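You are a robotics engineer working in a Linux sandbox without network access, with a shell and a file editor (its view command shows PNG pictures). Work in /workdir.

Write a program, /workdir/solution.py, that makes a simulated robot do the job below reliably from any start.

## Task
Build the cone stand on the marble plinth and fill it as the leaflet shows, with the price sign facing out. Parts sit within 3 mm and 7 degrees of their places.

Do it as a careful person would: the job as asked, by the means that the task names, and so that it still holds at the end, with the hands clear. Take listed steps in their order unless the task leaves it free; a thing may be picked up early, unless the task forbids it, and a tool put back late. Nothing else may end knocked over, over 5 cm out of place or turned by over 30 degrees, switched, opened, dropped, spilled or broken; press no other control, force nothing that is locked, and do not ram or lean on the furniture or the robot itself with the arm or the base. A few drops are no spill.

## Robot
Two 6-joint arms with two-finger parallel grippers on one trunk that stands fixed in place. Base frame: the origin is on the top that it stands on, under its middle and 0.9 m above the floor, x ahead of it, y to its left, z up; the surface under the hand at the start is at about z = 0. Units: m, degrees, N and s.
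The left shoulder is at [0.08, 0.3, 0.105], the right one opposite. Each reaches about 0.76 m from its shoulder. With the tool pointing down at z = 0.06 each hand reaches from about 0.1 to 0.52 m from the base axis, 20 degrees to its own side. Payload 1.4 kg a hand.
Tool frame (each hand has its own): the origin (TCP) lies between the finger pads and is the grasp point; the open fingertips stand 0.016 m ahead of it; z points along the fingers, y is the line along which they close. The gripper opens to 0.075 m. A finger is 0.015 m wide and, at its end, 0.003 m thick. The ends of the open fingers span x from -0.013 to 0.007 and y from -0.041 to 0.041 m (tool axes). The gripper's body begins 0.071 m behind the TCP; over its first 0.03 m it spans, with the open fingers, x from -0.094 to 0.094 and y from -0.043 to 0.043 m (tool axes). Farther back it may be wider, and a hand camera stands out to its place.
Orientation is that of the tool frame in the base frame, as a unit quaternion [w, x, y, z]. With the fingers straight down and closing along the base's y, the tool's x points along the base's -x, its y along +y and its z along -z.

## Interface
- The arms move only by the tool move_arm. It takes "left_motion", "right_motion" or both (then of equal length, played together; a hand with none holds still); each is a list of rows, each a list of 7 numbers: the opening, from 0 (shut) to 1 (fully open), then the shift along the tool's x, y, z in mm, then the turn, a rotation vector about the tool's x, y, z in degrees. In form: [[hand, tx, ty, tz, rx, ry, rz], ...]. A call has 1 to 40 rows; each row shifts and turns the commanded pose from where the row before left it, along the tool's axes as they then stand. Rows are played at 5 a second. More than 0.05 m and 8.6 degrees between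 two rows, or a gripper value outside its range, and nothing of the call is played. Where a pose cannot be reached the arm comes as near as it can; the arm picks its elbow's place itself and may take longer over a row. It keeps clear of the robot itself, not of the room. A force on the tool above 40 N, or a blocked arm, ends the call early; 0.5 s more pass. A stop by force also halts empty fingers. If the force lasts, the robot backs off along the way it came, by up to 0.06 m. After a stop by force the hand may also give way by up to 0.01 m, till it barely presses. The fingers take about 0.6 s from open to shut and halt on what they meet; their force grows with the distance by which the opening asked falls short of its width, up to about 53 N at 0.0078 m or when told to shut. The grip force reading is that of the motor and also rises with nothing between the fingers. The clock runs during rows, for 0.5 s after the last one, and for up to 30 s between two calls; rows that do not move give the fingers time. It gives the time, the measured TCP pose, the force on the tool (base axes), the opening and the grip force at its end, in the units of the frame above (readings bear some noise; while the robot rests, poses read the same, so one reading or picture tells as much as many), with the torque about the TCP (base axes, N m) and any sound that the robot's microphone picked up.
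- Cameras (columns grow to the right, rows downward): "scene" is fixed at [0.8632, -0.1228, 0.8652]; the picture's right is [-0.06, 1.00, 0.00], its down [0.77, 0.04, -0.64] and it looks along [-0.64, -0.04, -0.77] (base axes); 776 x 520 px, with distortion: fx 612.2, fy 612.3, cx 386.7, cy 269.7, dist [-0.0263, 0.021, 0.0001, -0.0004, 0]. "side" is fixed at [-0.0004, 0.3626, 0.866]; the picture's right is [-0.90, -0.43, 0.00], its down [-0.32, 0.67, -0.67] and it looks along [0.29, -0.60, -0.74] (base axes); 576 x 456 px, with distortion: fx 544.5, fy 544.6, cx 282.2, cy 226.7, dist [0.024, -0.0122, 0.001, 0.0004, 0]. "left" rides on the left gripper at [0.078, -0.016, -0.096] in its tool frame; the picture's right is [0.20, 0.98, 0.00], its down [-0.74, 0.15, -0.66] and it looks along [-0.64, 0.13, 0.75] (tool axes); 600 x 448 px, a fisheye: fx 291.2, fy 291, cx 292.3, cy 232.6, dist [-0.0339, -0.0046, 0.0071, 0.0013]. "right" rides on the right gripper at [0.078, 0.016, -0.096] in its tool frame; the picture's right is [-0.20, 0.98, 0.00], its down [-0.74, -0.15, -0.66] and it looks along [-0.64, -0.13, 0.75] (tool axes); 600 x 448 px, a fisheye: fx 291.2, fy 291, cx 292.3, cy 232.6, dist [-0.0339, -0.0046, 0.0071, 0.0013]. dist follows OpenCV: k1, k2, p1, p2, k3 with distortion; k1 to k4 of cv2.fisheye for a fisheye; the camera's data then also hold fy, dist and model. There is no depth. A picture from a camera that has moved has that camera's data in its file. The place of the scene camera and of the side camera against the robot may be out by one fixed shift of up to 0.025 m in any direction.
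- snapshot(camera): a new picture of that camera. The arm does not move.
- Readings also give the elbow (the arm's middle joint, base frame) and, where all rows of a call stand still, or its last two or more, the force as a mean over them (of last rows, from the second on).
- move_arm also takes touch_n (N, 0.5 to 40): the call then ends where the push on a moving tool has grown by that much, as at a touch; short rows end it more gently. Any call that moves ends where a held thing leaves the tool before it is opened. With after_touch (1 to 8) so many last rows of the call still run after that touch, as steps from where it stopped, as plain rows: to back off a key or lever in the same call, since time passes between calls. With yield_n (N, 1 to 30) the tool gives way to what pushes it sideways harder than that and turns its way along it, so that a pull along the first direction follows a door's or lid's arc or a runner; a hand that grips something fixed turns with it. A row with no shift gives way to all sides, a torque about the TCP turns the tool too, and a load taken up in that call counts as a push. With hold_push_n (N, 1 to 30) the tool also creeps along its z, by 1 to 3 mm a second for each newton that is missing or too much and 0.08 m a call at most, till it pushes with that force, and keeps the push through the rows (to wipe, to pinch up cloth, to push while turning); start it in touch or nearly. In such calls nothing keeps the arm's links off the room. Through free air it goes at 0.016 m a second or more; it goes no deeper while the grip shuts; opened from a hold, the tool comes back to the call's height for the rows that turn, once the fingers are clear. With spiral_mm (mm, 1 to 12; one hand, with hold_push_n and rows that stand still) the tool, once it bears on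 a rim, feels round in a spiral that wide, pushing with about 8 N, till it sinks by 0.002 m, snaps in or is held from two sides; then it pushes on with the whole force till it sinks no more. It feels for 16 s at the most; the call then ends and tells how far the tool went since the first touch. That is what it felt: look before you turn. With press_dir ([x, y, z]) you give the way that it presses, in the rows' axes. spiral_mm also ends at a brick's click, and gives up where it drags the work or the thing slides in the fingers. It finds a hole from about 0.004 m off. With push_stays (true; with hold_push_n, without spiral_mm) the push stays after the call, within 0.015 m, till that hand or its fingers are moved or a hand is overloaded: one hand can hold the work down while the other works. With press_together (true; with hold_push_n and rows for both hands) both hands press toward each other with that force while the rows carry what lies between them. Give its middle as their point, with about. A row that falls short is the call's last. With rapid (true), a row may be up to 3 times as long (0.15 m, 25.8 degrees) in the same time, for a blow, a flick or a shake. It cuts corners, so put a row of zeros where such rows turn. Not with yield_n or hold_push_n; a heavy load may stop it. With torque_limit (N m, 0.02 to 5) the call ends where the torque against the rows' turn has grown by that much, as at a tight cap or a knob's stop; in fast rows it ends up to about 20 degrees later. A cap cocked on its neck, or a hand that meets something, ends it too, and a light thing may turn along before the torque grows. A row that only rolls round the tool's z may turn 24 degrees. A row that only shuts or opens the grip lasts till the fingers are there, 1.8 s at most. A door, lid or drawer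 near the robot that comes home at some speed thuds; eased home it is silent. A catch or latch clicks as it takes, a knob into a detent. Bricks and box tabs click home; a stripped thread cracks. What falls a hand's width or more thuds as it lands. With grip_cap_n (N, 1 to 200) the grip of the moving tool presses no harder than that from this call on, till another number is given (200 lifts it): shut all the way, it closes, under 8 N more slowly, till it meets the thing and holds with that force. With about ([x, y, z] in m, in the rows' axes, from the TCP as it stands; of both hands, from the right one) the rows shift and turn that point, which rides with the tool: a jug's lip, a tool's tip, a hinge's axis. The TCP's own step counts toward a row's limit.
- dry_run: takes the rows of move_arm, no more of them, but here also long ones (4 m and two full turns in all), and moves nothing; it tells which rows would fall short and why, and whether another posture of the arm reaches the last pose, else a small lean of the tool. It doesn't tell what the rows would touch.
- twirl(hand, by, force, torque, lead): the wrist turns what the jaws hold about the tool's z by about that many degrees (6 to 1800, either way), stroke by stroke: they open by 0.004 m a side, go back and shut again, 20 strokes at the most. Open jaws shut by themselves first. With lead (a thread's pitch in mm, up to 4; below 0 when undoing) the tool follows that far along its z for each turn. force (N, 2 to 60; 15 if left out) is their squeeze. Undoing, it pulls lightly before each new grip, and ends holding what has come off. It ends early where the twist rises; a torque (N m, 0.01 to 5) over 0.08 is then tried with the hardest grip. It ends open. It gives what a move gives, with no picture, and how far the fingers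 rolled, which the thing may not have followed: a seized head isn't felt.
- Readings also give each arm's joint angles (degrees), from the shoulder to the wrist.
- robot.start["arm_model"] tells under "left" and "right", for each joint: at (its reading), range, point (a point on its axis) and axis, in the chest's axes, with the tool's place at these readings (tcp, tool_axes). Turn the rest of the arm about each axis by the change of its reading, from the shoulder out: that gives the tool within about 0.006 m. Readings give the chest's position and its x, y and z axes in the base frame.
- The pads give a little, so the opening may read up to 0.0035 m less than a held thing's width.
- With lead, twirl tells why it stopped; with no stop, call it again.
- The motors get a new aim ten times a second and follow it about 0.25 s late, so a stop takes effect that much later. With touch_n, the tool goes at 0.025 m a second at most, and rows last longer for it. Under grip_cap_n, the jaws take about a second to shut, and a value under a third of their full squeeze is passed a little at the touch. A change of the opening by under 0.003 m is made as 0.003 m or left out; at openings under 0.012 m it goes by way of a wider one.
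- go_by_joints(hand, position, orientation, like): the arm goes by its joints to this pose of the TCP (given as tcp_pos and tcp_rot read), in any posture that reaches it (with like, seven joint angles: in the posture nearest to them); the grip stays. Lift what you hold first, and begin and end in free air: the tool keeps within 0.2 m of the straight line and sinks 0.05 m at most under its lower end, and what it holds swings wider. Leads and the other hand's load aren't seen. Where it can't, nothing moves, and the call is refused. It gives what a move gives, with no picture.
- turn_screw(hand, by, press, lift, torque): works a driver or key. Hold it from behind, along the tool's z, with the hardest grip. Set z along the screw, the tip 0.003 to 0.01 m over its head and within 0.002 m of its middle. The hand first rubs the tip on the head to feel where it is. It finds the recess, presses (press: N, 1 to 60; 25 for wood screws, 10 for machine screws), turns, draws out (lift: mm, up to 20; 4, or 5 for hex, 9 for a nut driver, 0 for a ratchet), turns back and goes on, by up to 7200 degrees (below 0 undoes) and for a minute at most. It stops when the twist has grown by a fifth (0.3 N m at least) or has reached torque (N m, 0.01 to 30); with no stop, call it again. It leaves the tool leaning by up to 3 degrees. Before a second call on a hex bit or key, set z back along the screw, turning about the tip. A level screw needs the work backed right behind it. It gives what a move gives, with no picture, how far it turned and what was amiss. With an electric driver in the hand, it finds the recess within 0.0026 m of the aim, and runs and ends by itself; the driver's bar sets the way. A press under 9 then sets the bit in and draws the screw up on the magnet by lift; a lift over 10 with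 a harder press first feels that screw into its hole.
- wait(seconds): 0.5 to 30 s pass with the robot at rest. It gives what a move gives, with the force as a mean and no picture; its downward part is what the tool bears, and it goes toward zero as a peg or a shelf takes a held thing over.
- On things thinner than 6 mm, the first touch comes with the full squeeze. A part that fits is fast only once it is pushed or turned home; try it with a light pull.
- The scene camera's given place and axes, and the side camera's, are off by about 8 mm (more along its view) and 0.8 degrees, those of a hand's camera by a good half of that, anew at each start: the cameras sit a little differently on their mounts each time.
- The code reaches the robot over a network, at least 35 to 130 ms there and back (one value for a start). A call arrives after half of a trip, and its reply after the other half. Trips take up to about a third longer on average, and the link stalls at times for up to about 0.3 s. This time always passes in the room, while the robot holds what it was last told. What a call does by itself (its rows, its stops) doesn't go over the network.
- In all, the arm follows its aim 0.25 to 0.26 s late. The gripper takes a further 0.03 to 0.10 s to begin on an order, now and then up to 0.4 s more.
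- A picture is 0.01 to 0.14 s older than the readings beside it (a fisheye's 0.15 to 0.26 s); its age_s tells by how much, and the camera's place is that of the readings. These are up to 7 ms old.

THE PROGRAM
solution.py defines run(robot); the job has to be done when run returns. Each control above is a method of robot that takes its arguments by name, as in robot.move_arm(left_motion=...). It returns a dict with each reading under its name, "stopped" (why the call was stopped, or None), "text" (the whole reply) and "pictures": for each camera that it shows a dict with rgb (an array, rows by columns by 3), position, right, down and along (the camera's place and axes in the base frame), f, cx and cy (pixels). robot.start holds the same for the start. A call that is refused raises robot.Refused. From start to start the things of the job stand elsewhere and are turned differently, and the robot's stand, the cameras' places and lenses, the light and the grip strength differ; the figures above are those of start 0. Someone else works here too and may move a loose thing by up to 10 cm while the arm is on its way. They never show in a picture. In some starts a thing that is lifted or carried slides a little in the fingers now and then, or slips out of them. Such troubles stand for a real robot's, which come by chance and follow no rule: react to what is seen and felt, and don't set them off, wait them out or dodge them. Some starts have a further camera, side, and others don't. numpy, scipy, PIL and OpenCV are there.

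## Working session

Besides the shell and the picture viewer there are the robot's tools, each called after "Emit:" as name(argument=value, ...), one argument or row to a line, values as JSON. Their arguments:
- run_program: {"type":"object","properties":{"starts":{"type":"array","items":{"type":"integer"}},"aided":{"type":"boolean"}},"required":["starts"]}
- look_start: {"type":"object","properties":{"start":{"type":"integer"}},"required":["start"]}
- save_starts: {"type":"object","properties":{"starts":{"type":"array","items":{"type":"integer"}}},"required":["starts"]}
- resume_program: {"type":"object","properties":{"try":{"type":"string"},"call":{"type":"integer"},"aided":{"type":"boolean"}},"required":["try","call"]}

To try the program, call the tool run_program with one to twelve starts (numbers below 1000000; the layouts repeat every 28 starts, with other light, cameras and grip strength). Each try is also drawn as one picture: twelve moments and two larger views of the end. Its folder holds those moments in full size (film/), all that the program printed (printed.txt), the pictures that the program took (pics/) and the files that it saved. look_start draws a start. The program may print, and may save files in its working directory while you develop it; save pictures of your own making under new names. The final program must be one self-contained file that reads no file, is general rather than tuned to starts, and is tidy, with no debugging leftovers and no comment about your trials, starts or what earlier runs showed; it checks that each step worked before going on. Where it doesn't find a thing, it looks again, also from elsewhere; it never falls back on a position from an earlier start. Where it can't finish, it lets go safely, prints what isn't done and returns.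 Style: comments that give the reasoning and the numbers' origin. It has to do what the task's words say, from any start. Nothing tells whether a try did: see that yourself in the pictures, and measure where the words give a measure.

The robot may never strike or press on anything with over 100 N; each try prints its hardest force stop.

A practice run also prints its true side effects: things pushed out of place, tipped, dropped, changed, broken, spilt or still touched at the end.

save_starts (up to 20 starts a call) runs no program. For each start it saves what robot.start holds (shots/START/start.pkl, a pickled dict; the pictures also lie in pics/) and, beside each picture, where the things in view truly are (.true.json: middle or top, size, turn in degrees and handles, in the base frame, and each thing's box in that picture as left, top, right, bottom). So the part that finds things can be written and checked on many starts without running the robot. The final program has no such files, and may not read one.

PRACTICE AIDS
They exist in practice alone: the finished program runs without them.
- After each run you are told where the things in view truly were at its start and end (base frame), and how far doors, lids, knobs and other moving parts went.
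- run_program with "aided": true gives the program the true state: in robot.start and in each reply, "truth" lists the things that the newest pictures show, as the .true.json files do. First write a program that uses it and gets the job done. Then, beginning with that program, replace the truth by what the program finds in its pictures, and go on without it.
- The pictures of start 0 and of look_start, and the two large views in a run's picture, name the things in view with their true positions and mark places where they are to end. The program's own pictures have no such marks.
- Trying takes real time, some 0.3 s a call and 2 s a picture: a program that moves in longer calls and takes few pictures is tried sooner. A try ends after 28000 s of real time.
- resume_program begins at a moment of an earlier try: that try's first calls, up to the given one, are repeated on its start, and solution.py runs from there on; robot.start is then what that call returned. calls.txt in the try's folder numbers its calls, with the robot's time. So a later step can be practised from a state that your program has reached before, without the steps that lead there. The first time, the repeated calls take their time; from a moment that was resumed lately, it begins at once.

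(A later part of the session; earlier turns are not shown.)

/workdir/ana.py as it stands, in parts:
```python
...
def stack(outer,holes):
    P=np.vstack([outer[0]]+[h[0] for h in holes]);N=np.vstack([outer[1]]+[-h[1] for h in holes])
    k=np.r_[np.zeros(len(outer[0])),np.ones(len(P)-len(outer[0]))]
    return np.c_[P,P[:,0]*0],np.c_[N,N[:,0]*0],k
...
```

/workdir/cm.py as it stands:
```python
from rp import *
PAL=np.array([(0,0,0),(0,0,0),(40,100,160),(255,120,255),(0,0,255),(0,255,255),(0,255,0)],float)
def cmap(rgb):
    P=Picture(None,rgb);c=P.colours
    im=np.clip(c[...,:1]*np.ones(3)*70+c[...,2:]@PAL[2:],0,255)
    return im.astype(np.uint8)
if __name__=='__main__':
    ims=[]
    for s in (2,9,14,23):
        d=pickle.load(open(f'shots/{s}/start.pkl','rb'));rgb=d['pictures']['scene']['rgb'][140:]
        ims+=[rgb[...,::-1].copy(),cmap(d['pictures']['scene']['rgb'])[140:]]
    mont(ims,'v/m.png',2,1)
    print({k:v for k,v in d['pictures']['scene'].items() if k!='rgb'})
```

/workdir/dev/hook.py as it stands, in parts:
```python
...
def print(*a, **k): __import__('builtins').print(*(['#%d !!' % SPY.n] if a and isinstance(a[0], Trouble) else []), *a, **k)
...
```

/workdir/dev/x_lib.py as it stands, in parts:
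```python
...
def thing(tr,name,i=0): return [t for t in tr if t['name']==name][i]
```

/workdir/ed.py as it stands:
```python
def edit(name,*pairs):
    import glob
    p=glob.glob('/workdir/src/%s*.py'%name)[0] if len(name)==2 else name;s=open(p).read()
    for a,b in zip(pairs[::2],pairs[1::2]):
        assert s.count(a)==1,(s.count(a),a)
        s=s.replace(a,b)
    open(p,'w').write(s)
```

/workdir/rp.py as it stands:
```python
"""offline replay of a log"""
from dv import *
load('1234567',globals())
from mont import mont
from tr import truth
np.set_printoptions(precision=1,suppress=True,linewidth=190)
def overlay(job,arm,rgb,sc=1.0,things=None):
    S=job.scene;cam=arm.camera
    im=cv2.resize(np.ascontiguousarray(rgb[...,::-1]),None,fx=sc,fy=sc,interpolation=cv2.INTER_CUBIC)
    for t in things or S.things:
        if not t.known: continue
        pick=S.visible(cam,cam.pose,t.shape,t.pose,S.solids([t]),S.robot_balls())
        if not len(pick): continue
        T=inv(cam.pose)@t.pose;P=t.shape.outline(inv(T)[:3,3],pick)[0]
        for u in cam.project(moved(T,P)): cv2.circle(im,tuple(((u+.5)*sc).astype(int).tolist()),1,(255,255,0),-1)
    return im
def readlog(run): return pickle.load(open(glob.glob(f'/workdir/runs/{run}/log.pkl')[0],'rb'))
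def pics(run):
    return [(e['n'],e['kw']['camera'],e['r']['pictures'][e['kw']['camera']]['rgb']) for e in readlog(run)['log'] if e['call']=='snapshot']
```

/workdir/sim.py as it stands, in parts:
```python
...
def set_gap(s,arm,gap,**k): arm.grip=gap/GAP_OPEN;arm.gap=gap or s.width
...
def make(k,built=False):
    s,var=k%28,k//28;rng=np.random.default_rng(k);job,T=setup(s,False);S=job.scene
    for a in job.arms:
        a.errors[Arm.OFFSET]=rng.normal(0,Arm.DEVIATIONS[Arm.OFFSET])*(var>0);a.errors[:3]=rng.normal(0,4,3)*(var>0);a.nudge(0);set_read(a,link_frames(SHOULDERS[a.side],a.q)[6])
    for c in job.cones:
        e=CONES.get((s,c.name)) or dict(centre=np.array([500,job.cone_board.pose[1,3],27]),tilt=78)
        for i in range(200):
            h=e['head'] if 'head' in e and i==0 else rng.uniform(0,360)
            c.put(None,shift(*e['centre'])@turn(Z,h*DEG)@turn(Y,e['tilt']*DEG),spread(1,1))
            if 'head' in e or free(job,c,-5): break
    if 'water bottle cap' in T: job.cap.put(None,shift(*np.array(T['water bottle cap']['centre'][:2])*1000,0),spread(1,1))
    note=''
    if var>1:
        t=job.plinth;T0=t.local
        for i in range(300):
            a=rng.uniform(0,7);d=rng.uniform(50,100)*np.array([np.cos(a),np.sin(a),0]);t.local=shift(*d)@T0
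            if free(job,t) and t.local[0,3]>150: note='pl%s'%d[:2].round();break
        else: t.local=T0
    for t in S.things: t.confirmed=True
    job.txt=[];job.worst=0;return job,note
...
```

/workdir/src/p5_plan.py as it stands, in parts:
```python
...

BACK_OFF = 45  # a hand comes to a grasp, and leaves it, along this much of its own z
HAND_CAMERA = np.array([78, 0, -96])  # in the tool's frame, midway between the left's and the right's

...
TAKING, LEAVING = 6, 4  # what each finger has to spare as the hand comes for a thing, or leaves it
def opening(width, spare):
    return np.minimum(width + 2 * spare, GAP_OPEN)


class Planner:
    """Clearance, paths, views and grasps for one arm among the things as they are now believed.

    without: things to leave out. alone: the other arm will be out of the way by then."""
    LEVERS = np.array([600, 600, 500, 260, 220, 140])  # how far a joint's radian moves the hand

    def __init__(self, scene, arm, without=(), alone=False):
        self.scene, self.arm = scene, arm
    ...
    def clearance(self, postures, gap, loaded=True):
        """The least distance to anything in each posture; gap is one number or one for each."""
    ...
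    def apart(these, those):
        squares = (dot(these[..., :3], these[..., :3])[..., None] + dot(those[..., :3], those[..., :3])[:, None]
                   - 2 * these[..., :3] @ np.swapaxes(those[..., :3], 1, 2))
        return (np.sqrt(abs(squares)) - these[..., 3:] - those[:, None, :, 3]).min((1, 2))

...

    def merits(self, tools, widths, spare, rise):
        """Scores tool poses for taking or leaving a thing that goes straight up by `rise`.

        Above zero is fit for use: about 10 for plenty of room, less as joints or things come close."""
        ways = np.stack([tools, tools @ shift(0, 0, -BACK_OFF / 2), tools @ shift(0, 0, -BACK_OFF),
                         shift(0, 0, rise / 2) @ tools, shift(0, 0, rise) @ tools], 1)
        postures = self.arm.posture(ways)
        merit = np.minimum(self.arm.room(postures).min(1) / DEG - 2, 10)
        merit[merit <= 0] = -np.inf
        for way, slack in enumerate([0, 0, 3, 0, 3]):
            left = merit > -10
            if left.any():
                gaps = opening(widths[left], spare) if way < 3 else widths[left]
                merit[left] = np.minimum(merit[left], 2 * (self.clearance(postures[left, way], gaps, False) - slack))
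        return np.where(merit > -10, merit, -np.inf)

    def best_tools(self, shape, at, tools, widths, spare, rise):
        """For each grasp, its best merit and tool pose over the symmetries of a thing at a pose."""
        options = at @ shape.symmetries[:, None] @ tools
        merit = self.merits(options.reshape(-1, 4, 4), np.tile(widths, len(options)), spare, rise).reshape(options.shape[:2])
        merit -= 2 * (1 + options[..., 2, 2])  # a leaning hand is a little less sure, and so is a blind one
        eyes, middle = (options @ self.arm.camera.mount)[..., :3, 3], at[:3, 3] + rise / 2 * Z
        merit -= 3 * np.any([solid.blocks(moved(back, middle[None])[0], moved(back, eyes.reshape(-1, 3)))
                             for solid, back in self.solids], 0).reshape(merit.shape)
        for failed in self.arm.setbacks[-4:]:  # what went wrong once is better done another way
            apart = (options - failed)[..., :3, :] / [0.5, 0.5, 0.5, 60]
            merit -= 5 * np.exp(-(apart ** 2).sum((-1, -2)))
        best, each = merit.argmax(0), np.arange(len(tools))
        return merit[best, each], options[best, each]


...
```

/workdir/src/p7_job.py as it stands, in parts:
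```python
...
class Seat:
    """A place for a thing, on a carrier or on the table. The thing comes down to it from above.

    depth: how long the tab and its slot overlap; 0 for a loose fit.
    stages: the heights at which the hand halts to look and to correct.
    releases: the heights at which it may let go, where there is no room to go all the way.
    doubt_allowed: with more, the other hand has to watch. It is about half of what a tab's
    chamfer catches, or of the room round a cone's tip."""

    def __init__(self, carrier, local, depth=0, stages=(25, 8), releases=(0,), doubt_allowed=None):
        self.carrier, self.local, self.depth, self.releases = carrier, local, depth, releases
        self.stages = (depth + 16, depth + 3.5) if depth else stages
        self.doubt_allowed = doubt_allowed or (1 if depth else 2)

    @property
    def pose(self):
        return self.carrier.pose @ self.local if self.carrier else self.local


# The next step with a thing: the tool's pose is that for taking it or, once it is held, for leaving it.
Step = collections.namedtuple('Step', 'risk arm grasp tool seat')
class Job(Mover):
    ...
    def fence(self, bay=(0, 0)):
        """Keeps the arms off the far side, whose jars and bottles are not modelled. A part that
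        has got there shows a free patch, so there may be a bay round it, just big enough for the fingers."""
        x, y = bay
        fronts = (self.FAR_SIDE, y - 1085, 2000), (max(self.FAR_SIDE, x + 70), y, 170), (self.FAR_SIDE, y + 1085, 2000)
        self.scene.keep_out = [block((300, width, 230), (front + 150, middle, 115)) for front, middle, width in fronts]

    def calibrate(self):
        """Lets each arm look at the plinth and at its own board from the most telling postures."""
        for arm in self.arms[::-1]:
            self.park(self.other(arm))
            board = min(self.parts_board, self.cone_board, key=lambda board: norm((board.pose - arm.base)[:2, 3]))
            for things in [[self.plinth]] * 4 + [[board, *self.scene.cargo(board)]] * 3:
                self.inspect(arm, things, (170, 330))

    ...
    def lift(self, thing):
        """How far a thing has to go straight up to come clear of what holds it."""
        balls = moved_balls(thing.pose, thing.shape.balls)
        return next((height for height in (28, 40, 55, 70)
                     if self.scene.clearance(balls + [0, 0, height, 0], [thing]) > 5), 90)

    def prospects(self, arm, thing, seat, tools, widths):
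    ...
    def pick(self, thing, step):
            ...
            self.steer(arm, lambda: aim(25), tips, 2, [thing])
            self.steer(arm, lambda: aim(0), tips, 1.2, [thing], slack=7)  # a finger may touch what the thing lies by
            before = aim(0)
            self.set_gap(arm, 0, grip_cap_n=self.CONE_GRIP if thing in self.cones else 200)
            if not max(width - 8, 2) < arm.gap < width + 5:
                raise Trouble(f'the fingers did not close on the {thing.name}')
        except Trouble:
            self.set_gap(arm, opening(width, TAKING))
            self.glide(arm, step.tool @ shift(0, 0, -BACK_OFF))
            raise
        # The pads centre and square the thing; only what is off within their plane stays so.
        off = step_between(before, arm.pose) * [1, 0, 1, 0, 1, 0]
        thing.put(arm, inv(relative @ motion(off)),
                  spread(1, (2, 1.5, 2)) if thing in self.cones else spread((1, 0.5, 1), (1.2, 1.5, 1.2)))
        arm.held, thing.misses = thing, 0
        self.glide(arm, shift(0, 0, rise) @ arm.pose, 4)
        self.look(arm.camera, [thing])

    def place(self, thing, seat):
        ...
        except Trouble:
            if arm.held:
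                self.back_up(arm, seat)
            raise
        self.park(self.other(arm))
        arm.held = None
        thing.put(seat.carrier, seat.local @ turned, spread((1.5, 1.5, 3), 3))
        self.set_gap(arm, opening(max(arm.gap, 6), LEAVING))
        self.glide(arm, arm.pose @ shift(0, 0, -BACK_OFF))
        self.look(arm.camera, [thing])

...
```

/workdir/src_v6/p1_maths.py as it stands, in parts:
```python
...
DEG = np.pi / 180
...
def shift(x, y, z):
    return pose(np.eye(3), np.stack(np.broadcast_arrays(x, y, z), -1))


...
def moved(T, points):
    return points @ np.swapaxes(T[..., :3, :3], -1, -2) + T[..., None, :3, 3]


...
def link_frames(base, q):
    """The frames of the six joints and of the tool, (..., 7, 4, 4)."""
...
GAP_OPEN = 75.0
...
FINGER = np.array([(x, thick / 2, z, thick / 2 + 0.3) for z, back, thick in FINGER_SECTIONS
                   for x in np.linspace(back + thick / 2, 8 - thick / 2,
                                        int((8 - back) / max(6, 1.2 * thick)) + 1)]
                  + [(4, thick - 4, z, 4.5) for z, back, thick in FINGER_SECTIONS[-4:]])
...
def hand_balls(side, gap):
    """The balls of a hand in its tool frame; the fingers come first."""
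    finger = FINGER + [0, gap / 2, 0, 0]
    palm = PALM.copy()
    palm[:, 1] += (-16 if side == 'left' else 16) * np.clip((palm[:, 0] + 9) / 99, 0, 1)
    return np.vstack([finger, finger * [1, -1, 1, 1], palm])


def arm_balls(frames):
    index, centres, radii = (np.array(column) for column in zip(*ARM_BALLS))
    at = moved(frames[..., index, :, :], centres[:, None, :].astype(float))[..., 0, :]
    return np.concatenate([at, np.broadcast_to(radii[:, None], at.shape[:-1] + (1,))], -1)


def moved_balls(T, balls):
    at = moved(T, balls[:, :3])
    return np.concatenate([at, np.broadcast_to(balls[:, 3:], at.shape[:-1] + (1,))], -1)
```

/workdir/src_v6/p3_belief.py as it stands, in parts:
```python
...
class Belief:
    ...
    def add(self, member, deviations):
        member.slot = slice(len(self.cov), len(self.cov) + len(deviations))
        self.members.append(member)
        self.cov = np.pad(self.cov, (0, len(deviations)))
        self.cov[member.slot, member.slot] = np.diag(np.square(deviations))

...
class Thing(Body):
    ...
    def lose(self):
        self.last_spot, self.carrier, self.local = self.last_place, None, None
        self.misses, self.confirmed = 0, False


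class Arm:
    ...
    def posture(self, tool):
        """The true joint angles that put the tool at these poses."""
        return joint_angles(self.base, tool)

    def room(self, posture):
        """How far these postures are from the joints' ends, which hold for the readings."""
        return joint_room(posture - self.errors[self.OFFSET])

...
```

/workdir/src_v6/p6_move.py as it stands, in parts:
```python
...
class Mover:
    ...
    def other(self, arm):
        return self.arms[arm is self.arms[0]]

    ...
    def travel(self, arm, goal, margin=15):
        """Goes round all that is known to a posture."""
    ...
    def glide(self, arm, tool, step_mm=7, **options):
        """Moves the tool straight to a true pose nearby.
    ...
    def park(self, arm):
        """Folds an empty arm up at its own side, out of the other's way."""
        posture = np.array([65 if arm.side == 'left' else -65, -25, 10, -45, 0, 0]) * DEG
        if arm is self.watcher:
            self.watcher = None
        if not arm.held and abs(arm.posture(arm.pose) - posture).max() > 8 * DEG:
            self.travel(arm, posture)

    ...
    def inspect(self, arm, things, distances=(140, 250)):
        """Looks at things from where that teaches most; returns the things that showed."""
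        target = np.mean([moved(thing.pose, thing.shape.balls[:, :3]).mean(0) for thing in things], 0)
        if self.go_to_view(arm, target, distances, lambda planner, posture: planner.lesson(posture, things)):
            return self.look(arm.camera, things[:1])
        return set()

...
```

```bash
cd /workdir; export OMP_NUM_THREADS=1 OPENBLAS_NUM_THREADS=1; cat > t36.py <<'E'
from sim import *
def parts(P,q,gap):
    frames=link_frames(P.arm.base,q);hand=np.tile(hand_balls(P.arm.side,0),(len(q),1,1));n=len(FINGER)
    hand[:,:n,1]+=gap[:,None]/2;hand[:,n:2*n,1]-=gap[:,None]/2;hand[:,2*n:,3]+=2;hand[...,:3]=moved(frames[:,6],hand[...,:3]);links=arm_balls(frames)+[0,0,0,5]
    bulky=np.concatenate([hand[:,2*n:],hand[:,[1,n+1]]],1)
    out=[P.apart(bulky,links[:,:7])-25,P.apart(np.concatenate([bulky,links[:,9:]],1),P.robot[None,:3]),P.apart(np.concatenate([bulky,links[:,9:]],1),P.robot[None,3:])]
    Q=copy.copy(P);Q.robot=np.array([[5000,0,0,1.]]);g=P.scene.SELF_GAP;P.scene.SELF_GAP=-999;out.append(Q.clearance(q,gap,False));P.scene.SELF_GAP=g
    return np.array(out)
for k in map(int,sys.argv[1:]):
    job,note=make(k);job.fence();t=job.uprights[0];G=t.shape.grasps;seat=min(job.end_slots,key=lambda s:s.pose[0,3]);print(k,note,seat.pose[:3,3])
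    for arm in job.arms:
        P=Planner(job.scene,arm,[t],alone=True);opts=(seat.pose@t.shape.symmetries[:,None]@G.tools).reshape(-1,4,4);W=np.tile(G.widths,2)
        ways=np.stack([opts,opts@shift(0,0,-45),shift(0,0,30)@opts],1);q=arm.posture(ways);room=arm.room(q).min(1)/DEG;ok=np.flatnonzero(room>-6)
        if not len(ok): continue
        c=np.min([parts(P,q[ok,w],W[ok]+8) for w in range(3)],0);score=np.minimum(c.min(0),(room[ok]-2)*2)
        for i in np.argsort(-score)[:40:5]: g=ok[i]%len(G.tools);print('  ',arm.side,G.tools[g][:3,3],'w%.0f'%W[ok[i]],'z',opts[ok[i]][:3,2],'room %.0f'%room[ok[i]],'self/other/pole/things',c[:,i].round(),np.degrees(q[ok[i],0]).round())
E
python t36.py 43 65 110 111
```

```text
43  [  54.2 -133.9   52.3]
   right [ 0.  0. 45.] w28 z [ 0.  0. -1.] room 1 self/other/pole/things [ 50. 304.  34.  60.] [ 77. -24.  39. -15.  -0. -82.]
   right [ 0.   0.  48.5] w28 z [ 0.  0. -1.] room 1 self/other/pole/things [ 52. 306.  35.  63.] [ 77. -24.  38. -14.  -0. -82.]
   right [ 0.   1.5 38.6] w28 z [-0.5  0.  -0.9] room 0 self/other/pole/things [ 41. 322.  41.  55.] [ 53. -10.  42. -15.  25. -54.]
   right [ 0.   3.9 50.5] w28 z [-0.3  0.  -1. ] room -0 self/other/pole/things [ 48. 317.  32.  66.] [ 62. -19.  39. -14.  14. -66.]
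   right [ 0.  -3.9 50.5] w28 z [ 0.3 -0.  -1. ] room -1 self/other/pole/things [ 53. 307.  -2.  66.] [119. -14.  35. -13. -12.  55.]
   right [ 0.  -4.7 53.4] w28 z [ 0.3 -0.  -1. ] room -2 self/other/pole/things [ 54. 308.  -1.  69.] [119. -14.  34. -12. -12.  55.]
   right [ 0.  -6.2 46.8] w28 z [-0.5  0.  -0.9] room -2 self/other/pole/things [ 42. 328.  42.  63.] [ 52. -10.  40. -12.  25. -53.]
   right [ 0.  -2.3 44.7] w28 z [-0.3  0.  -1. ] room 1 self/other/pole/things [ 50. 300.  -9.  58.] [ 91. -24.  38. -15.  15.  84.]
   left [-7.5  0.  37. ] w6 z [-0.  -0.5 -0.9] room 43 self/other/pole/things [133.  97. -36.  50.] [-90.  16.   7. -53.  -2.  -4.]
   left [-6.2  0.  34.8] w6 z [-0.  -0.5 -0.9] room 43 self/other/pole/things [135.  96. -38.  48.] [-90.  16.   7. -54.  -2.  -4.]
   left [ 3.2  0.  36.1] w5 z [-0.  -0.3 -1. ] room 17 self/other/pole/things [104.  66. -39.  50.] [-91.  31. -17. -29.  -1.  -4.]
   left [-0.8  0.  26.9] w6 z [-0.  -0.3 -1. ] room 19 self/other/pole/things [107.  59. -40.  41.] [-91.  32. -16. -31.  -1.  -4.]
   left [24.8  0.  27.8] w5 z [-0.1 -0.7 -0.7] room 52 self/other/pole/things [116. 111. -42.  42.] [-89.   3.  32. -79.  -4.  -4.]
   left [-15.6   0.   33. ] w6 z [-0.1 -0.9 -0.5] room 35 self/other/pole/things [119.  98. -48.  38.] [ -89.   -2.   46. -104.   -5.   -3.]
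   left [13.   0.  31.5] w5 z [-0.1 -0.9 -0.5] room 35 self/other/pole/things [121.  95. -49.  36.] [ -89.   -1.   45. -104.   -5.   -3.]
   left [ 8.8  0.  32.8] w5 z [-0.1 -0.7 -0.7] room 56 self/other/pole/things [132.  95. -51.  47.] [-90.   6.  27. -78.  -4.  -4.]
65 pl[-72.  -1.] [ 82.5 -87.3  52.3]
   right [ 0.  -1.5 38.6] w28 z [-0.5  0.1 -0.9] room 2 self/other/pole/things [ 82. 295.  14.  55.] [ 53.  -1.  33. -18.  27. -60.]
   right [ 0.   0.  36.5] w6 z [ 0.  0. -1.] room 6 self/other/pole/things [ 17. 225.  -2.  51.] [ 83.  -3.  24. -22.  -0.  -4.]
   right [ 0.  -4.5 43.8] w28 z [-0.5  0.1 -0.9] room 0 self/other/pole/things [ 82. 296.  16.  60.] [ 52.  -1.  32. -16.  27. -60.]
   right [ 4.7  0.  41.4] w5 z [ 0.   0.3 -1. ] room 16 self/other/pole/things [  3. 267.  -5.  55.] [ 84. -18.  35. -32.  -1.  -5.]
   right [ 2.3  0.  32.7] w5 z [ 0.   0.3 -1. ] room 18 self/other/pole/things [  2. 262.  -5.  46.] [ 84. -18.  37. -34.  -1.  -5.]
   right [ 0.  -6.2 46.8] w28 z [-0.5  0.1 -0.9] room -1 self/other/pole/things [ 83. 297.  18.  63.] [ 52.  -1.  31. -15.  26. -59.]
   right [ 0.   3.2 48.1] w28 z [-0.3  0.  -1. ] room 2 self/other/pole/things [ 91. 271.  -8.  62.] [ 83. -13.  29. -17.  15.  86.]
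   right [ 0.   2.3 44.7] w28 z [-0.3  0.  -1. ] room 2 self/other/pole/things [ 90. 269.  -8.  58.] [ 83. -13.  30. -18.  15.  86.]
   left [-9.   0.  39.6] w6 z [-0.1 -0.5 -0.9] room 41 self/other/pole/things [109. 142.  -6.  53.] [-84.   7.  15. -51.  -9. -15.]
   left [ 6.2  0.  34.8] w5 z [-0.1 -0.5 -0.9] room 42 self/other/pole/things [111. 137.  -7.  48.] [-84.   8.  16. -52.  -9. -15.]
   left [12.7  0.  36.7] w5 z [-0.1 -0.7 -0.7] room 54 self/other/pole/things [ 95. 147.  -8.  51.] [-81.  -4.  34. -73. -14. -14.]
   left [-10.6   0.   34.6] w6 z [-0.1 -0.7 -0.7] room 54 self/other/pole/things [ 97. 144.  -9.  49.] [-81.  -3.  34. -74. -14. -14.]
   left [ 0.  0. 51.] w28 z [ 0.  0. -1.] room -4 self/other/pole/things [167. 122.   6.  66.] [-80.  30. -20. -10.  -0.  69.]
   left [-2.1  0.  26.1] w6 z [-0.1 -0.7 -0.7] room 54 self/other/pole/things [103. 136. -12.  40.] [-82.  -1.  34. -76. -14. -14.]
   left [18.1  0.  21.1] w5 z [-0.1 -0.7 -0.7] room 50 self/other/pole/things [ 88. 152. -17.  35.] [-81.  -4.  38. -77. -14. -15.]
   left [ 4.7  0.  41.4] w5 z [-0.  -0.3 -1. ] room 19 self/other/pole/things [ 91. 112. -18.  55.] [-86.  21.  -5. -30.  -4. -15.]
110 pl[-26. -74.] [ 74.9 -12.9  52.2]
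   right [ 0.  12.7 48.7] w28 z [-0.7  0.  -0.7] room -2 self/other/pole/things [115. 216.  -7.  51.] [ 58.  24.  14. -11.  38. -51.]
   right [ 0.  -8.8 44.8] w28 z [-0.7  0.  -0.7] room -1 self/other/pole/things [117. 215. -11.  47.] [ 58.  23.  15. -12.  38. -52.]
   right [ 2.6  0.  25.5] w5 z [ 0.   0.9 -0.5] room 15 self/other/pole/things [ -9. 228. -14.  30.] [ 88. -38.  71. -93.  -1.  -0.]
   right [-2.9  0.  24.8] w6 z [ 0.1  1.  -0.3] room 1 self/other/pole/things [-13. 226. -15.  -7.] [  88.  -43.   86. -118.   -1.   -0.]
   right [ 8.7  0.  26.3] w5 z [ 0.1  1.  -0.3] room 0 self/other/pole/things [-16. 231. -14.  -5.] [  88.  -48.   87. -114.   -1.   -0.]
   right [ 0.   9.  51.6] w28 z [-0.5  0.  -0.9] room 4 self/other/pole/things [128. 216. -17.  68.] [ 63.  14.  16. -17.  27. -62.]
   right [10.8  0.  30.3] w5 z [ 0.   0.9 -0.5] room 15 self/other/pole/things [-18. 236. -13.  35.] [ 88. -42.  71. -89.  -1.  -0.]
   right [ 0.  -7.5 49. ] w28 z [-0.5  0.  -0.9] room 4 self/other/pole/things [128. 216. -19.  65.] [ 63.  14.  16. -17.  27. -63.]
   left [ 0.   9.  51.6] w28 z [-0.5  0.  -0.9] room -1 self/other/pole/things [131. 184. -13.  68.] [-65.  22.   3. -10. -26.  59.]
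   left [12.1  0.  27.2] w5 z [-0.1 -1.  -0.3] room 2 self/other/pole/things [ 10. 210. -14.  -4.] [ -81.  -37.   82. -119.  -12.   -3.]
   left [13.   0.  31.5] w5 z [-0.  -0.9 -0.5] room 19 self/other/pole/things [ -1. 214. -14.  36.] [-82. -34.  66. -91.  -9.  -5.]
   left [18.9  0.  19.8] w5 z [-0.1 -1.  -0.3] room 0 self/other/pole/things [  0. 216. -14. -12.] [ -80.  -38.   84. -120.  -13.   -3.]
   left [ 0.  -7.5 49. ] w28 z [-0.5  0.  -0.9] room -0 self/other/pole/things [131. 183. -14.  65.] [-65.  22.   4. -11. -26.  59.]
   left [-2.9  0.  24.8] w6 z [-0.1 -1.  -0.3] room 2 self/other/pole/things [ 15. 201. -15.  -7.] [ -81.  -32.   81. -123.  -11.   -3.]
   left [ 0.   7.5 49. ] w28 z [-0.5  0.  -0.9] room -2 self/other/pole/things [133. 172. -16.  62.] [ -78.   13.    6.  -10.  -29. -108.]
   left [ 0.   6.2 46.8] w28 z [-0.5  0.  -0.9] room -1 self/other/pole/things [133. 170. -18.  60.] [ -78.   13.    6.  -10.  -29. -107.]
111 pl[-82. -44.] [  82.3 -225.    52.2]
   right [-1.5  0.  26.6] w5 z [-0.  -0.5 -0.9] room -5 self/other/pole/things [-52. 232.  -1.  43.] [83. -4. 41. -7. -3.  5.]
   right [ 3.9  0.  38.5] w6 z [-0.  -0.3 -1. ] room -5 self/other/pole/things [-53. 283.  15.  54.] [ 82. -19.  42.  -8.  -2.   6.]
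   right [ 0.  0. 42.] w6 z [ 0.  0. -1.] room -3 self/other/pole/things [-59. 338.  53.  57.] [ 79. -36.  45. -10.  -0.   9.]
   right [ 0.  0. 39.] w5 z [ 0.  0. -1.] room -2 self/other/pole/things [-62. 337.  53.  54.] [ 79. -36.  46. -10.  -0.   9.]
   right [ 0.  0. 33.] w6 z [ 0.  0. -1.] room -1 self/other/pole/things [-67. 335.  54.  48.] [ 79. -36.  47. -12.  -0.   9.]
   right [-3.9  0.  38.5] w6 z [ 0.   0.3 -1. ] room -1 self/other/pole/things [-70. 393.  99.  52.] [ 73. -53.  50. -12.   4.  14.]
   right [-3.2  0.  36.1] w6 z [ 0.   0.3 -1. ] room -1 self/other/pole/things [-72. 392.  98.  50.] [ 73. -53.  50. -12.   4.  14.]
   right [18.9  0.  19.8] w6 z [ 0.   1.  -0.3] room 3 self/other/pole/things [-74. 452. 159. -33.] [-83.  26.  65. -17.   8.  -2.]
   left [-2.1  0.  26.1] w6 z [-0.  -0.7 -0.7] room 62 self/other/pole/things [206.  -3. -17.  40.] [-87.  26.   2. -74.  -4.  -4.]
   left [ 6.4  0.  30.4] w5 z [-0.  -0.7 -0.7] room 62 self/other/pole/things [203.   1. -17.  45.] [-87.  25.   3. -73.  -4.  -4.]
   left [-9.   0.  39.6] w6 z [-0.  -0.5 -0.9] room 32 self/other/pole/things [159.   7. -19.  53.] [-87.  37. -24. -43.  -2.  -4.]
   left [-7.5  0.  37. ] w6 z [-0.  -0.5 -0.9] room 32 self/other/pole/things [160.   6. -19.  50.] [-87.  37. -24. -43.  -2.  -4.]
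   left [ 2.9  0.  24.8] w5 z [-0.  -1.  -0.3] room 38 self/other/pole/things [184.  -9. -20.  -7.] [ -86.   21.   36. -132.   -6.   -2.]
   left [26.6  0.  29.6] w5 z [-0.  -0.7 -0.7] room 62 self/other/pole/things [191.  21. -22.  44.] [-87.  21.   9. -75.  -4.  -4.]
   left [-8.7  0.  26.3] w6 z [-0.  -1.  -0.3] room 37 self/other/pole/things [181.  -3. -23.  -5.] [ -86.   20.   37. -132.   -6.   -2.]
   left [-14.5   0.   27.9] w6 z [-0.  -1.  -0.3] room 35 self/other/pole/things [178.   3. -25.  -4.] [ -86.   19.   39. -132.   -6.   -2.]
```

```bash
cd /workdir; export OMP_NUM_THREADS=1 OPENBLAS_NUM_THREADS=1; cat v/s0.txt v/s1.txt | awk '$1>110 && ($3=="FAIL" || $4>11) || $1>66&&$1<84&& ($3=="FAIL" || $4>11)' | cut -c1-200; pkill -f sim.py; cat > e1.py <<'E'
from ed import edit
edit('p5','''BACK_OFF = 45  # a hand comes to a grasp, and leaves it, along this much of its own z
''','',
'''    return np.minimum(width + 2 * spare, GAP_OPEN)
''','''    return np.minimum(width + 2 * spare, GAP_OPEN)


def backed_off(arm, tools, balls):
    """Where a hand starts toward these grasps, or ends on leaving them: 45 mm back along its z.
    If its joints are short of room there, it is enough that the tips clear the thing's balls by 1 cm."""
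    cramped = arm.room(arm.posture(tools @ shift(0, 0, -45))) < 8 * DEG
    nearest = (moved(inv(tools), balls[:, :3])[..., 2] - balls[:, 3]).min(-1)
    return tools @ shift(0, 0, -np.where(cramped, np.clip(26 - nearest, 25, 45), 45))
''',
'''    def merits(self, tools, widths, spare, rise):
        """Scores tool poses for taking or leaving a thing that goes straight up by `rise`.

        Above zero is fit for use: about 10 for plenty of room, less as joints or things come close."""
        ways = np.stack([tools, tools @ shift(0, 0, -BACK_OFF / 2), tools @ shift(0, 0, -BACK_OFF),
                         shift(0, 0, rise / 2) @ tools, shift(0, 0, rise) @ tools], 1)
        postures = self.arm.posture(ways)
        merit = np.minimum(self.arm.room(postures).min(1) / DEG - 2, 10)
        merit[merit <= 0] = -np.inf
''','''    def merits(self, balls, tools, widths, spare, rise):
        """Scores tool poses for taking or leaving a thing, given by its balls, that goes straight up by `rise`.

        It is 10 for plenty of room and less as joints or things come close; below zero is a last resort."""
        starts = backed_off(self.arm, tools, balls)
        ways = np.stack([tools, (tools + starts) / 2, starts, shift(0, 0, rise / 2) @ tools, shift(0, 0, rise) @ tools], 1)
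        postures = self.arm.posture(ways)
        merit = np.interp(self.arm.room(postures).min(1) / DEG, (0.3, 2, 12), (-10, 0, 10))
''',
'''        merit = self.merits(options.reshape(-1, 4, 4), np.tile(widths, len(options)), spare, rise).reshape(options.shape[:2])
''','''        merit = self.merits(moved_balls(at, shape.balls), options.reshape(-1, 4, 4), np.tile(widths, len(options)),
                            spare, rise).reshape(options.shape[:2])
''')
edit('p7','''        self.park(self.other(arm))
        self.set_gap(arm, opening(width, TAKING))
        self.travel(arm, arm.posture(step.tool @ shift(0, 0, -BACK_OFF)))
''','''        start = backed_off(arm, step.tool, thing.balls)
        self.park(self.other(arm))
        self.set_gap(arm, opening(width, TAKING))
        self.travel(arm, arm.posture(start))
''','''            self.glide(arm, step.tool @ shift(0, 0, -BACK_OFF))
''','''            self.glide(arm, start)
''','''        self.glide(arm, arm.pose @ shift(0, 0, -BACK_OFF))
''','''        self.glide(arm, backed_off(arm, arm.pose, thing.balls))
''','''        balls = moved_balls(thing.pose, thing.shape.balls)
        return next((height for height in (28, 40, 55, 70)
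                     if self.scene.clearance(balls + [0, 0, height, 0], [thing]) > 5), 90)
''','''        return next((height for height in (28, 40, 55, 70)
                     if self.scene.clearance(thing.balls + [0, 0, height, 0], [thing]) > 5), 90)
''','''        balls = moved_balls(thing.pose, thing.shape.balls)
        hanging = pose(thing.pose[:3, :3], (thing.pose[2, 3] - (balls[:, 2] - balls[:, 3]).min()) * Z)
''','''        hanging = pose(thing.pose[:3, :3], (thing.pose[2, 3] - (thing.balls[:, 2] - thing.balls[:, 3]).min()) * Z)
''')
edit('p3','''    @property
    def is_sure(self):''','''    @property
    def balls(self):
        return moved_balls(self.pose, self.shape.balls)

    @property
    def is_sure(self):''')
edit('p6','''np.mean([moved(thing.pose, thing.shape.balls[:, :3]).mean(0) for thing in things], 0)''','''np.mean([thing.balls[:, :3].mean(0) for thing in things], 0)''')
edit('/workdir/sim.py',"""    note=''
""","""    note='';off=shift(*rng.normal([-3,0],[7,4])*(var>0),0)
    for t in S.things:
        if t.known and not t.carrier: t.local=off@t.local
    if os.environ.get('PLATES'):
        for c in job.cones: del job.goals[c];c.lose();job.done.add(c)
""","    if var>1:","    if 1<var<100:")
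E
python e1.py; grep -n "BACK_OFF" src/*.py; ks() { for v in $1; do for l in $2; do echo $((v*28+l)); done; done; }; (PLATES=1 timeout 560 python sim.py k $(ks "100 101 102 103 104 105" "15 26 23 14 11") > v/s0.txt 2>&1 &  PLATES=1 timeout 560 python sim.py k $(ks "106 107 108 109" "15 26 7 18 5 22 20") > v/s1.txt 2>&1; wait); cat v/s0.txt v/s1.txt | sort -k2,2n | cut -c1-150
```

```text
 75 19 ok   17.6 [ 284. -188.] pl[-72.  12.] fiR0 seR0 shR0 !!no good grasp brings the yellow cone on reR3>bare reR0 grR5>bare grR0 !!no good grasp brings the yellow cone on yeR18 prR0 31s
111 27 FAIL 30.0 [ 198. -215.] pl[-82. -44.] fiR0 seR30>bare !!no good grasp brings the second upright on seR30>bare !!no good grasp brings the second upright on seR30>bare !!no good grasp brings the 
112  0 ok   11.4 [277. -69.] pl[12. 50.] fiR0 seR0 shR0 yeL0 !!no good grasp brings the red cone on grL3>bare grR0 reL11>bare reR0 prR0 25s
115  3 ok   12.2 [ 287. -183.] pl[ 13. -69.] fiR0 seR1 shR0 yeL0 reL4>bare reL1 !!no good grasp brings the green cone on grL12>bare grL0 prR4>pa prR1 24s
116  4 ok   16.9 [ 240. -253.] pl[-24. -51.] fiR0 seR0 shR1 yeL1 reL4>bare reL0 grR2 prR17 17s
122 10 FAIL 30.0 [ 207. -165.] pl[-41. -53.] seR0 fiR30>bare !!no good grasp brings the first upright on fiR30>bare !!no good grasp brings the first upright on fiR30>bare !!no good grasp brings the fi
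125 13 ok   11.7 [ 200. -112.] pl[-71.   1.] fiR0 seR0 shR0 yeL1 reL7>bare reL0 grR3>bare grR0 prR12>co prL9 24s
2973  5 ok    3.2 [ 212. -155.]  fiR0 seR3 shR0 prR0 5s
3001  5 ok    0.1 [ 213. -143.]  fiR0 seR0 shR0 prR0 5s
3029  5 ok    1.9 [ 198. -146.]  fiR0 seR2 shR0 prR0 6s
3057  5 ok    1.5 [ 216. -154.]  seR0 fiR1 shR0 prR0 6s
2975  7 ok    2.4 [229.  49.]  seL1 fiR2 shR0 prR0 9s
3003  7 ok    1.7 [237.  51.]  seL1 fiR2 shR0 prR0 6s
3031  7 ok    1.7 [237.  49.]  seL1 fiR2 shR0 prR0 6s
3059  7 ok    1.9 [228.  52.]  seL1 fiR2 shR0 prR0 10s
2811 11 ok    1.2 [ 213. -120.]  fiR0 seR1 shR0 prR0 5s
2839 11 ok    1.9 [ 216. -119.]  seR0 fiR2 shR0 prR0 5s
2867 11 ok    1.5 [ 219. -121.]  fiR0 seR2 shR0 prR0 6s
2895 11 ok    1.8 [ 212. -123.]  seR0 fiR2 shR0 prR0 5s
2923 11 ok    2.1 [ 208. -127.]  fiR0 seR2 shR0 prR0 5s
2951 11 ok    1.6 [ 213. -126.]  seR0 fiR2 shR0 prR0 5s
2814 14 ok    2.4 [ 207. -101.]  seR0 fiR2 shR0 prR0 5s
2842 14 ok    0.8 [ 218. -114.]  fiR0 seR1 shR0 prR0 5s
2870 14 ok    2.3 [ 207. -108.]  seR0 fiR2 shR0 prR0 5s
2898 14 ok    2.2 [ 207. -109.]  fiR0 seR2 shR0 prR0 6s
2926 14 ok    3.0 [ 203. -107.]  seR0 fiR3 shR0 prR0 5s
2954 14 ok    2.3 [ 185. -107.]  fiR0 seR2 shR0 prR0 5s
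2815 15 ok    3.1 [ 174. -128.]  fiR0 seR2 shR0 prR3 6s
2843 15 ok    1.9 [ 179. -125.]  fiR0 seR2 shR0 prR1 5s
2871 15 ok    1.8 [ 156. -128.]  seR0 fiR2 shR0 prR0 5s
2899 15 ok    3.7 [ 169. -132.]  fiR0 seR4 shR0 prR3 6s
2927 15 ok    2.0 [ 170. -123.]  fiR0 seR2 shR0 prR1 7s
2955 15 ok    2.3 [ 166. -129.]  fiR0 seR2 shR0 prR1 5s
2983 15 ok    1.4 [ 163. -129.]  seR0 fiR1 shR0 prR0 6s
3011 15 ok    2.9 [ 165. -132.]  fiR0 seR3 shR0 prR1 5s
3039 15 ok    2.8 [ 172. -127.]  seR0 fiR3 shR0 prR0 5s
3067 15 ok    1.9 [ 166. -130.]  seR0 fiR2 shR0 prR0 6s
2986 18 ok    3.3 [182. -23.]  seR0 fiR0 shR0 prR3>pa prR0 6s
3014 18 ok    3.3 [181. -21.]  seR0 fiR0 shR0 prR3>pa prR0 7s
3042 18 ok    3.3 [190. -24.]  seR0 fiR0 shR0 prR3>pa prR0 7s
3070 18 ok    3.8 [183. -20.]  seR0 fiR0 shR0 prR4>pa prR1 6s
2988 20 ok    3.7 [ 261. -142.]  fiR0 seR2 shR0 prR4 5s
3016 20 ok    2.1 [ 273. -139.]  fiR0 seR2 shR0 prR2 5s
3044 20 ok    3.4 [ 270. -129.]  fiR0 seR2 shR0 prR3 6s
3072 20 ok    3.8 [ 273. -141.]  fiR0 seR2 shR0 prR4 8s
2990 22 ok    0.6 [195. -50.]  fiR0 seR1 shR0 prR0 6s
3018 22 ok    0.6 [199. -52.]  fiR0 seR1 shR0 prR0 5s
3046 22 ok    0.6 [198. -51.]  fiR0 seR1 shR0 prR0 8s
3074 22 ok    0.6 [208. -48.]  seR0 fiR1 shR0 prR0 5s
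2823 23 ok    2.6 [217.  28.]  seL1 fiR3 shR0 prR0 8s
2851 23 ok    2.3 [208.  30.]  fiL1 fiR2 seL1 shR1 prR0 20s
2879 23 ok    6.9 [216.  39.]  seL1 fiR7 shR0 prR0 14s
2907 23 ok    1.1 [211.  40.]  fiR0 fiL1 seL1 shR0 prR0 22s
2935 23 ok    0.6 [224.  34.]  fiR0 seL1 shR0 prR0 12s
2963 23 ok    1.0 [212.  38.]  seL1x2 fiR1 shR0 prR0 19s
2826 26 ok    2.4 [206.  38.]  seL1 fiR2 shR0 prR0 6s
2854 26 ok    0.6 [227.  43.]  fiR0 seL1 shR0 prR0 5s
2882 26 ok    3.0 [207.  39.]  seL1 fiR3 shR0 prR0 8s
2910 26 ok    2.3 [220.  47.]  seL1 fiR2 shR0 prR0 8s
2938 26 ok    2.1 [215.  54.]  seL1 fiR2 shR0 prR0 7s
2966 26 ok    2.3 [216.  43.]  seL1 fiR2 shR0 prR0 6s
2994 26 ok    2.7 [214.  39.]  seL1 fiR3 shR0 prR0 7s
3022 26 ok    2.5 [218.  40.]  seL1 fiR2 shR0 prR0 6s
3050 26 ok   25.3 [195.  41.]  fiR4 seL25 shR0 prR0 8s
3078 26 ok    4.5 [208.  40.]  seL1 fiR4 shR0 prR0 9s
```

```bash
cd /workdir; export OMP_NUM_THREADS=1 OPENBLAS_NUM_THREADS=1; cat > t37.py <<'E'
"""belief vs truth of a thing: t37.py run name n..."""
from sh import *
D=readlog(sys.argv[1]);L=D['log']
for n in map(int,sys.argv[3:]):
    e=L[n];r=L[n-1]['r'];T=e['things'].get(sys.argv[2]);tt=[t for t in r.get('truth',[]) if sys.argv[2].split()[-1] in t['name']]
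    print(n,'belief',T and (T[2][:3,3],np.degrees(np.arccos(T[2][2,2])).round()),'truth',[(np.array(t['centre'])*1000,t['tilt'],t['yaw']) for t in tt])
E
python t37.py 015_start258 "price sign" 492 495 499 502 505 507 514; python t37.py 015_start267 "price sign" 580 583 586 590 594 608 614;  python sh.py 015_start258 492 495 499 502 505 507
```

```text
492 belief (array([ 209.1, -544.3,   36.9]), np.float64(1.0)) truth [(array([ 206., -542.,   50.]), 180, 176.0)]
495 belief (array([ 207.6, -542.6,   58.7]), np.float64(0.0)) truth [(array([ 205., -540.,   72.]), 179, 176.0)]
499 belief (array([ 279.5, -128.6,   75.3]), np.float64(11.0)) truth [(array([ 273., -130.,   79.]), 179, -8.0)]
502 belief (array([ 282.7, -134. ,   64.3]), np.float64(0.0)) truth [(array([ 276., -136.,   67.]), 168, -9.0)]
505 belief (array([ 280.6, -144.8,   66. ]), np.float64(28.0)) truth [(array([ 276., -136.,   67.]), 168, -9.0)]
507 belief (array([ 281.8, -133.2,   51.6]), np.float64(1.0)) truth [(array([ 277., -125.,   50.]), 164, -9.0)]
514 belief (array([ 281.3, -133.7,   49.6]), np.float64(0.0)) truth [(array([ 277., -125.,   48.]), 163, -9.0)]
580 belief (array([ 360.5, -480.5,   39.9]), np.float64(65.0)) truth [(array([ 357., -456.,   72.]), 179, -163.0)]
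583 belief (array([ 332.5, -538.2,   66.6]), np.float64(3.0)) truth [(array([ 334., -512.,   98.]), 115, 0.0)]
586 belief (array([ 333.3, -534.4,   64.9]), np.float64(1.0)) truth [(array([ 336., -506.,   94.]), 112, 0.0)]
590 belief (array([ 333.1, -534.1,   64.6]), np.float64(1.0)) truth [(array([ 335., -506.,   94.]), 112, 0.0)]
594 belief (array([ 333.7, -532.2,   53.2]), np.float64(4.0)) truth [(array([ 336., -505.,   83.]), 111, 0.0)]
608 belief (array([ 333.9, -533.9,   29.9]), np.float64(0.0)) truth [(array([ 337., -509.,   61.]), 115, 0.0)]
614 belief (array([ 334. , -534.2,   63.4]), np.float64(1.0)) truth [(array([ 337., -509.,   94.]), 115, 0.0)]
```

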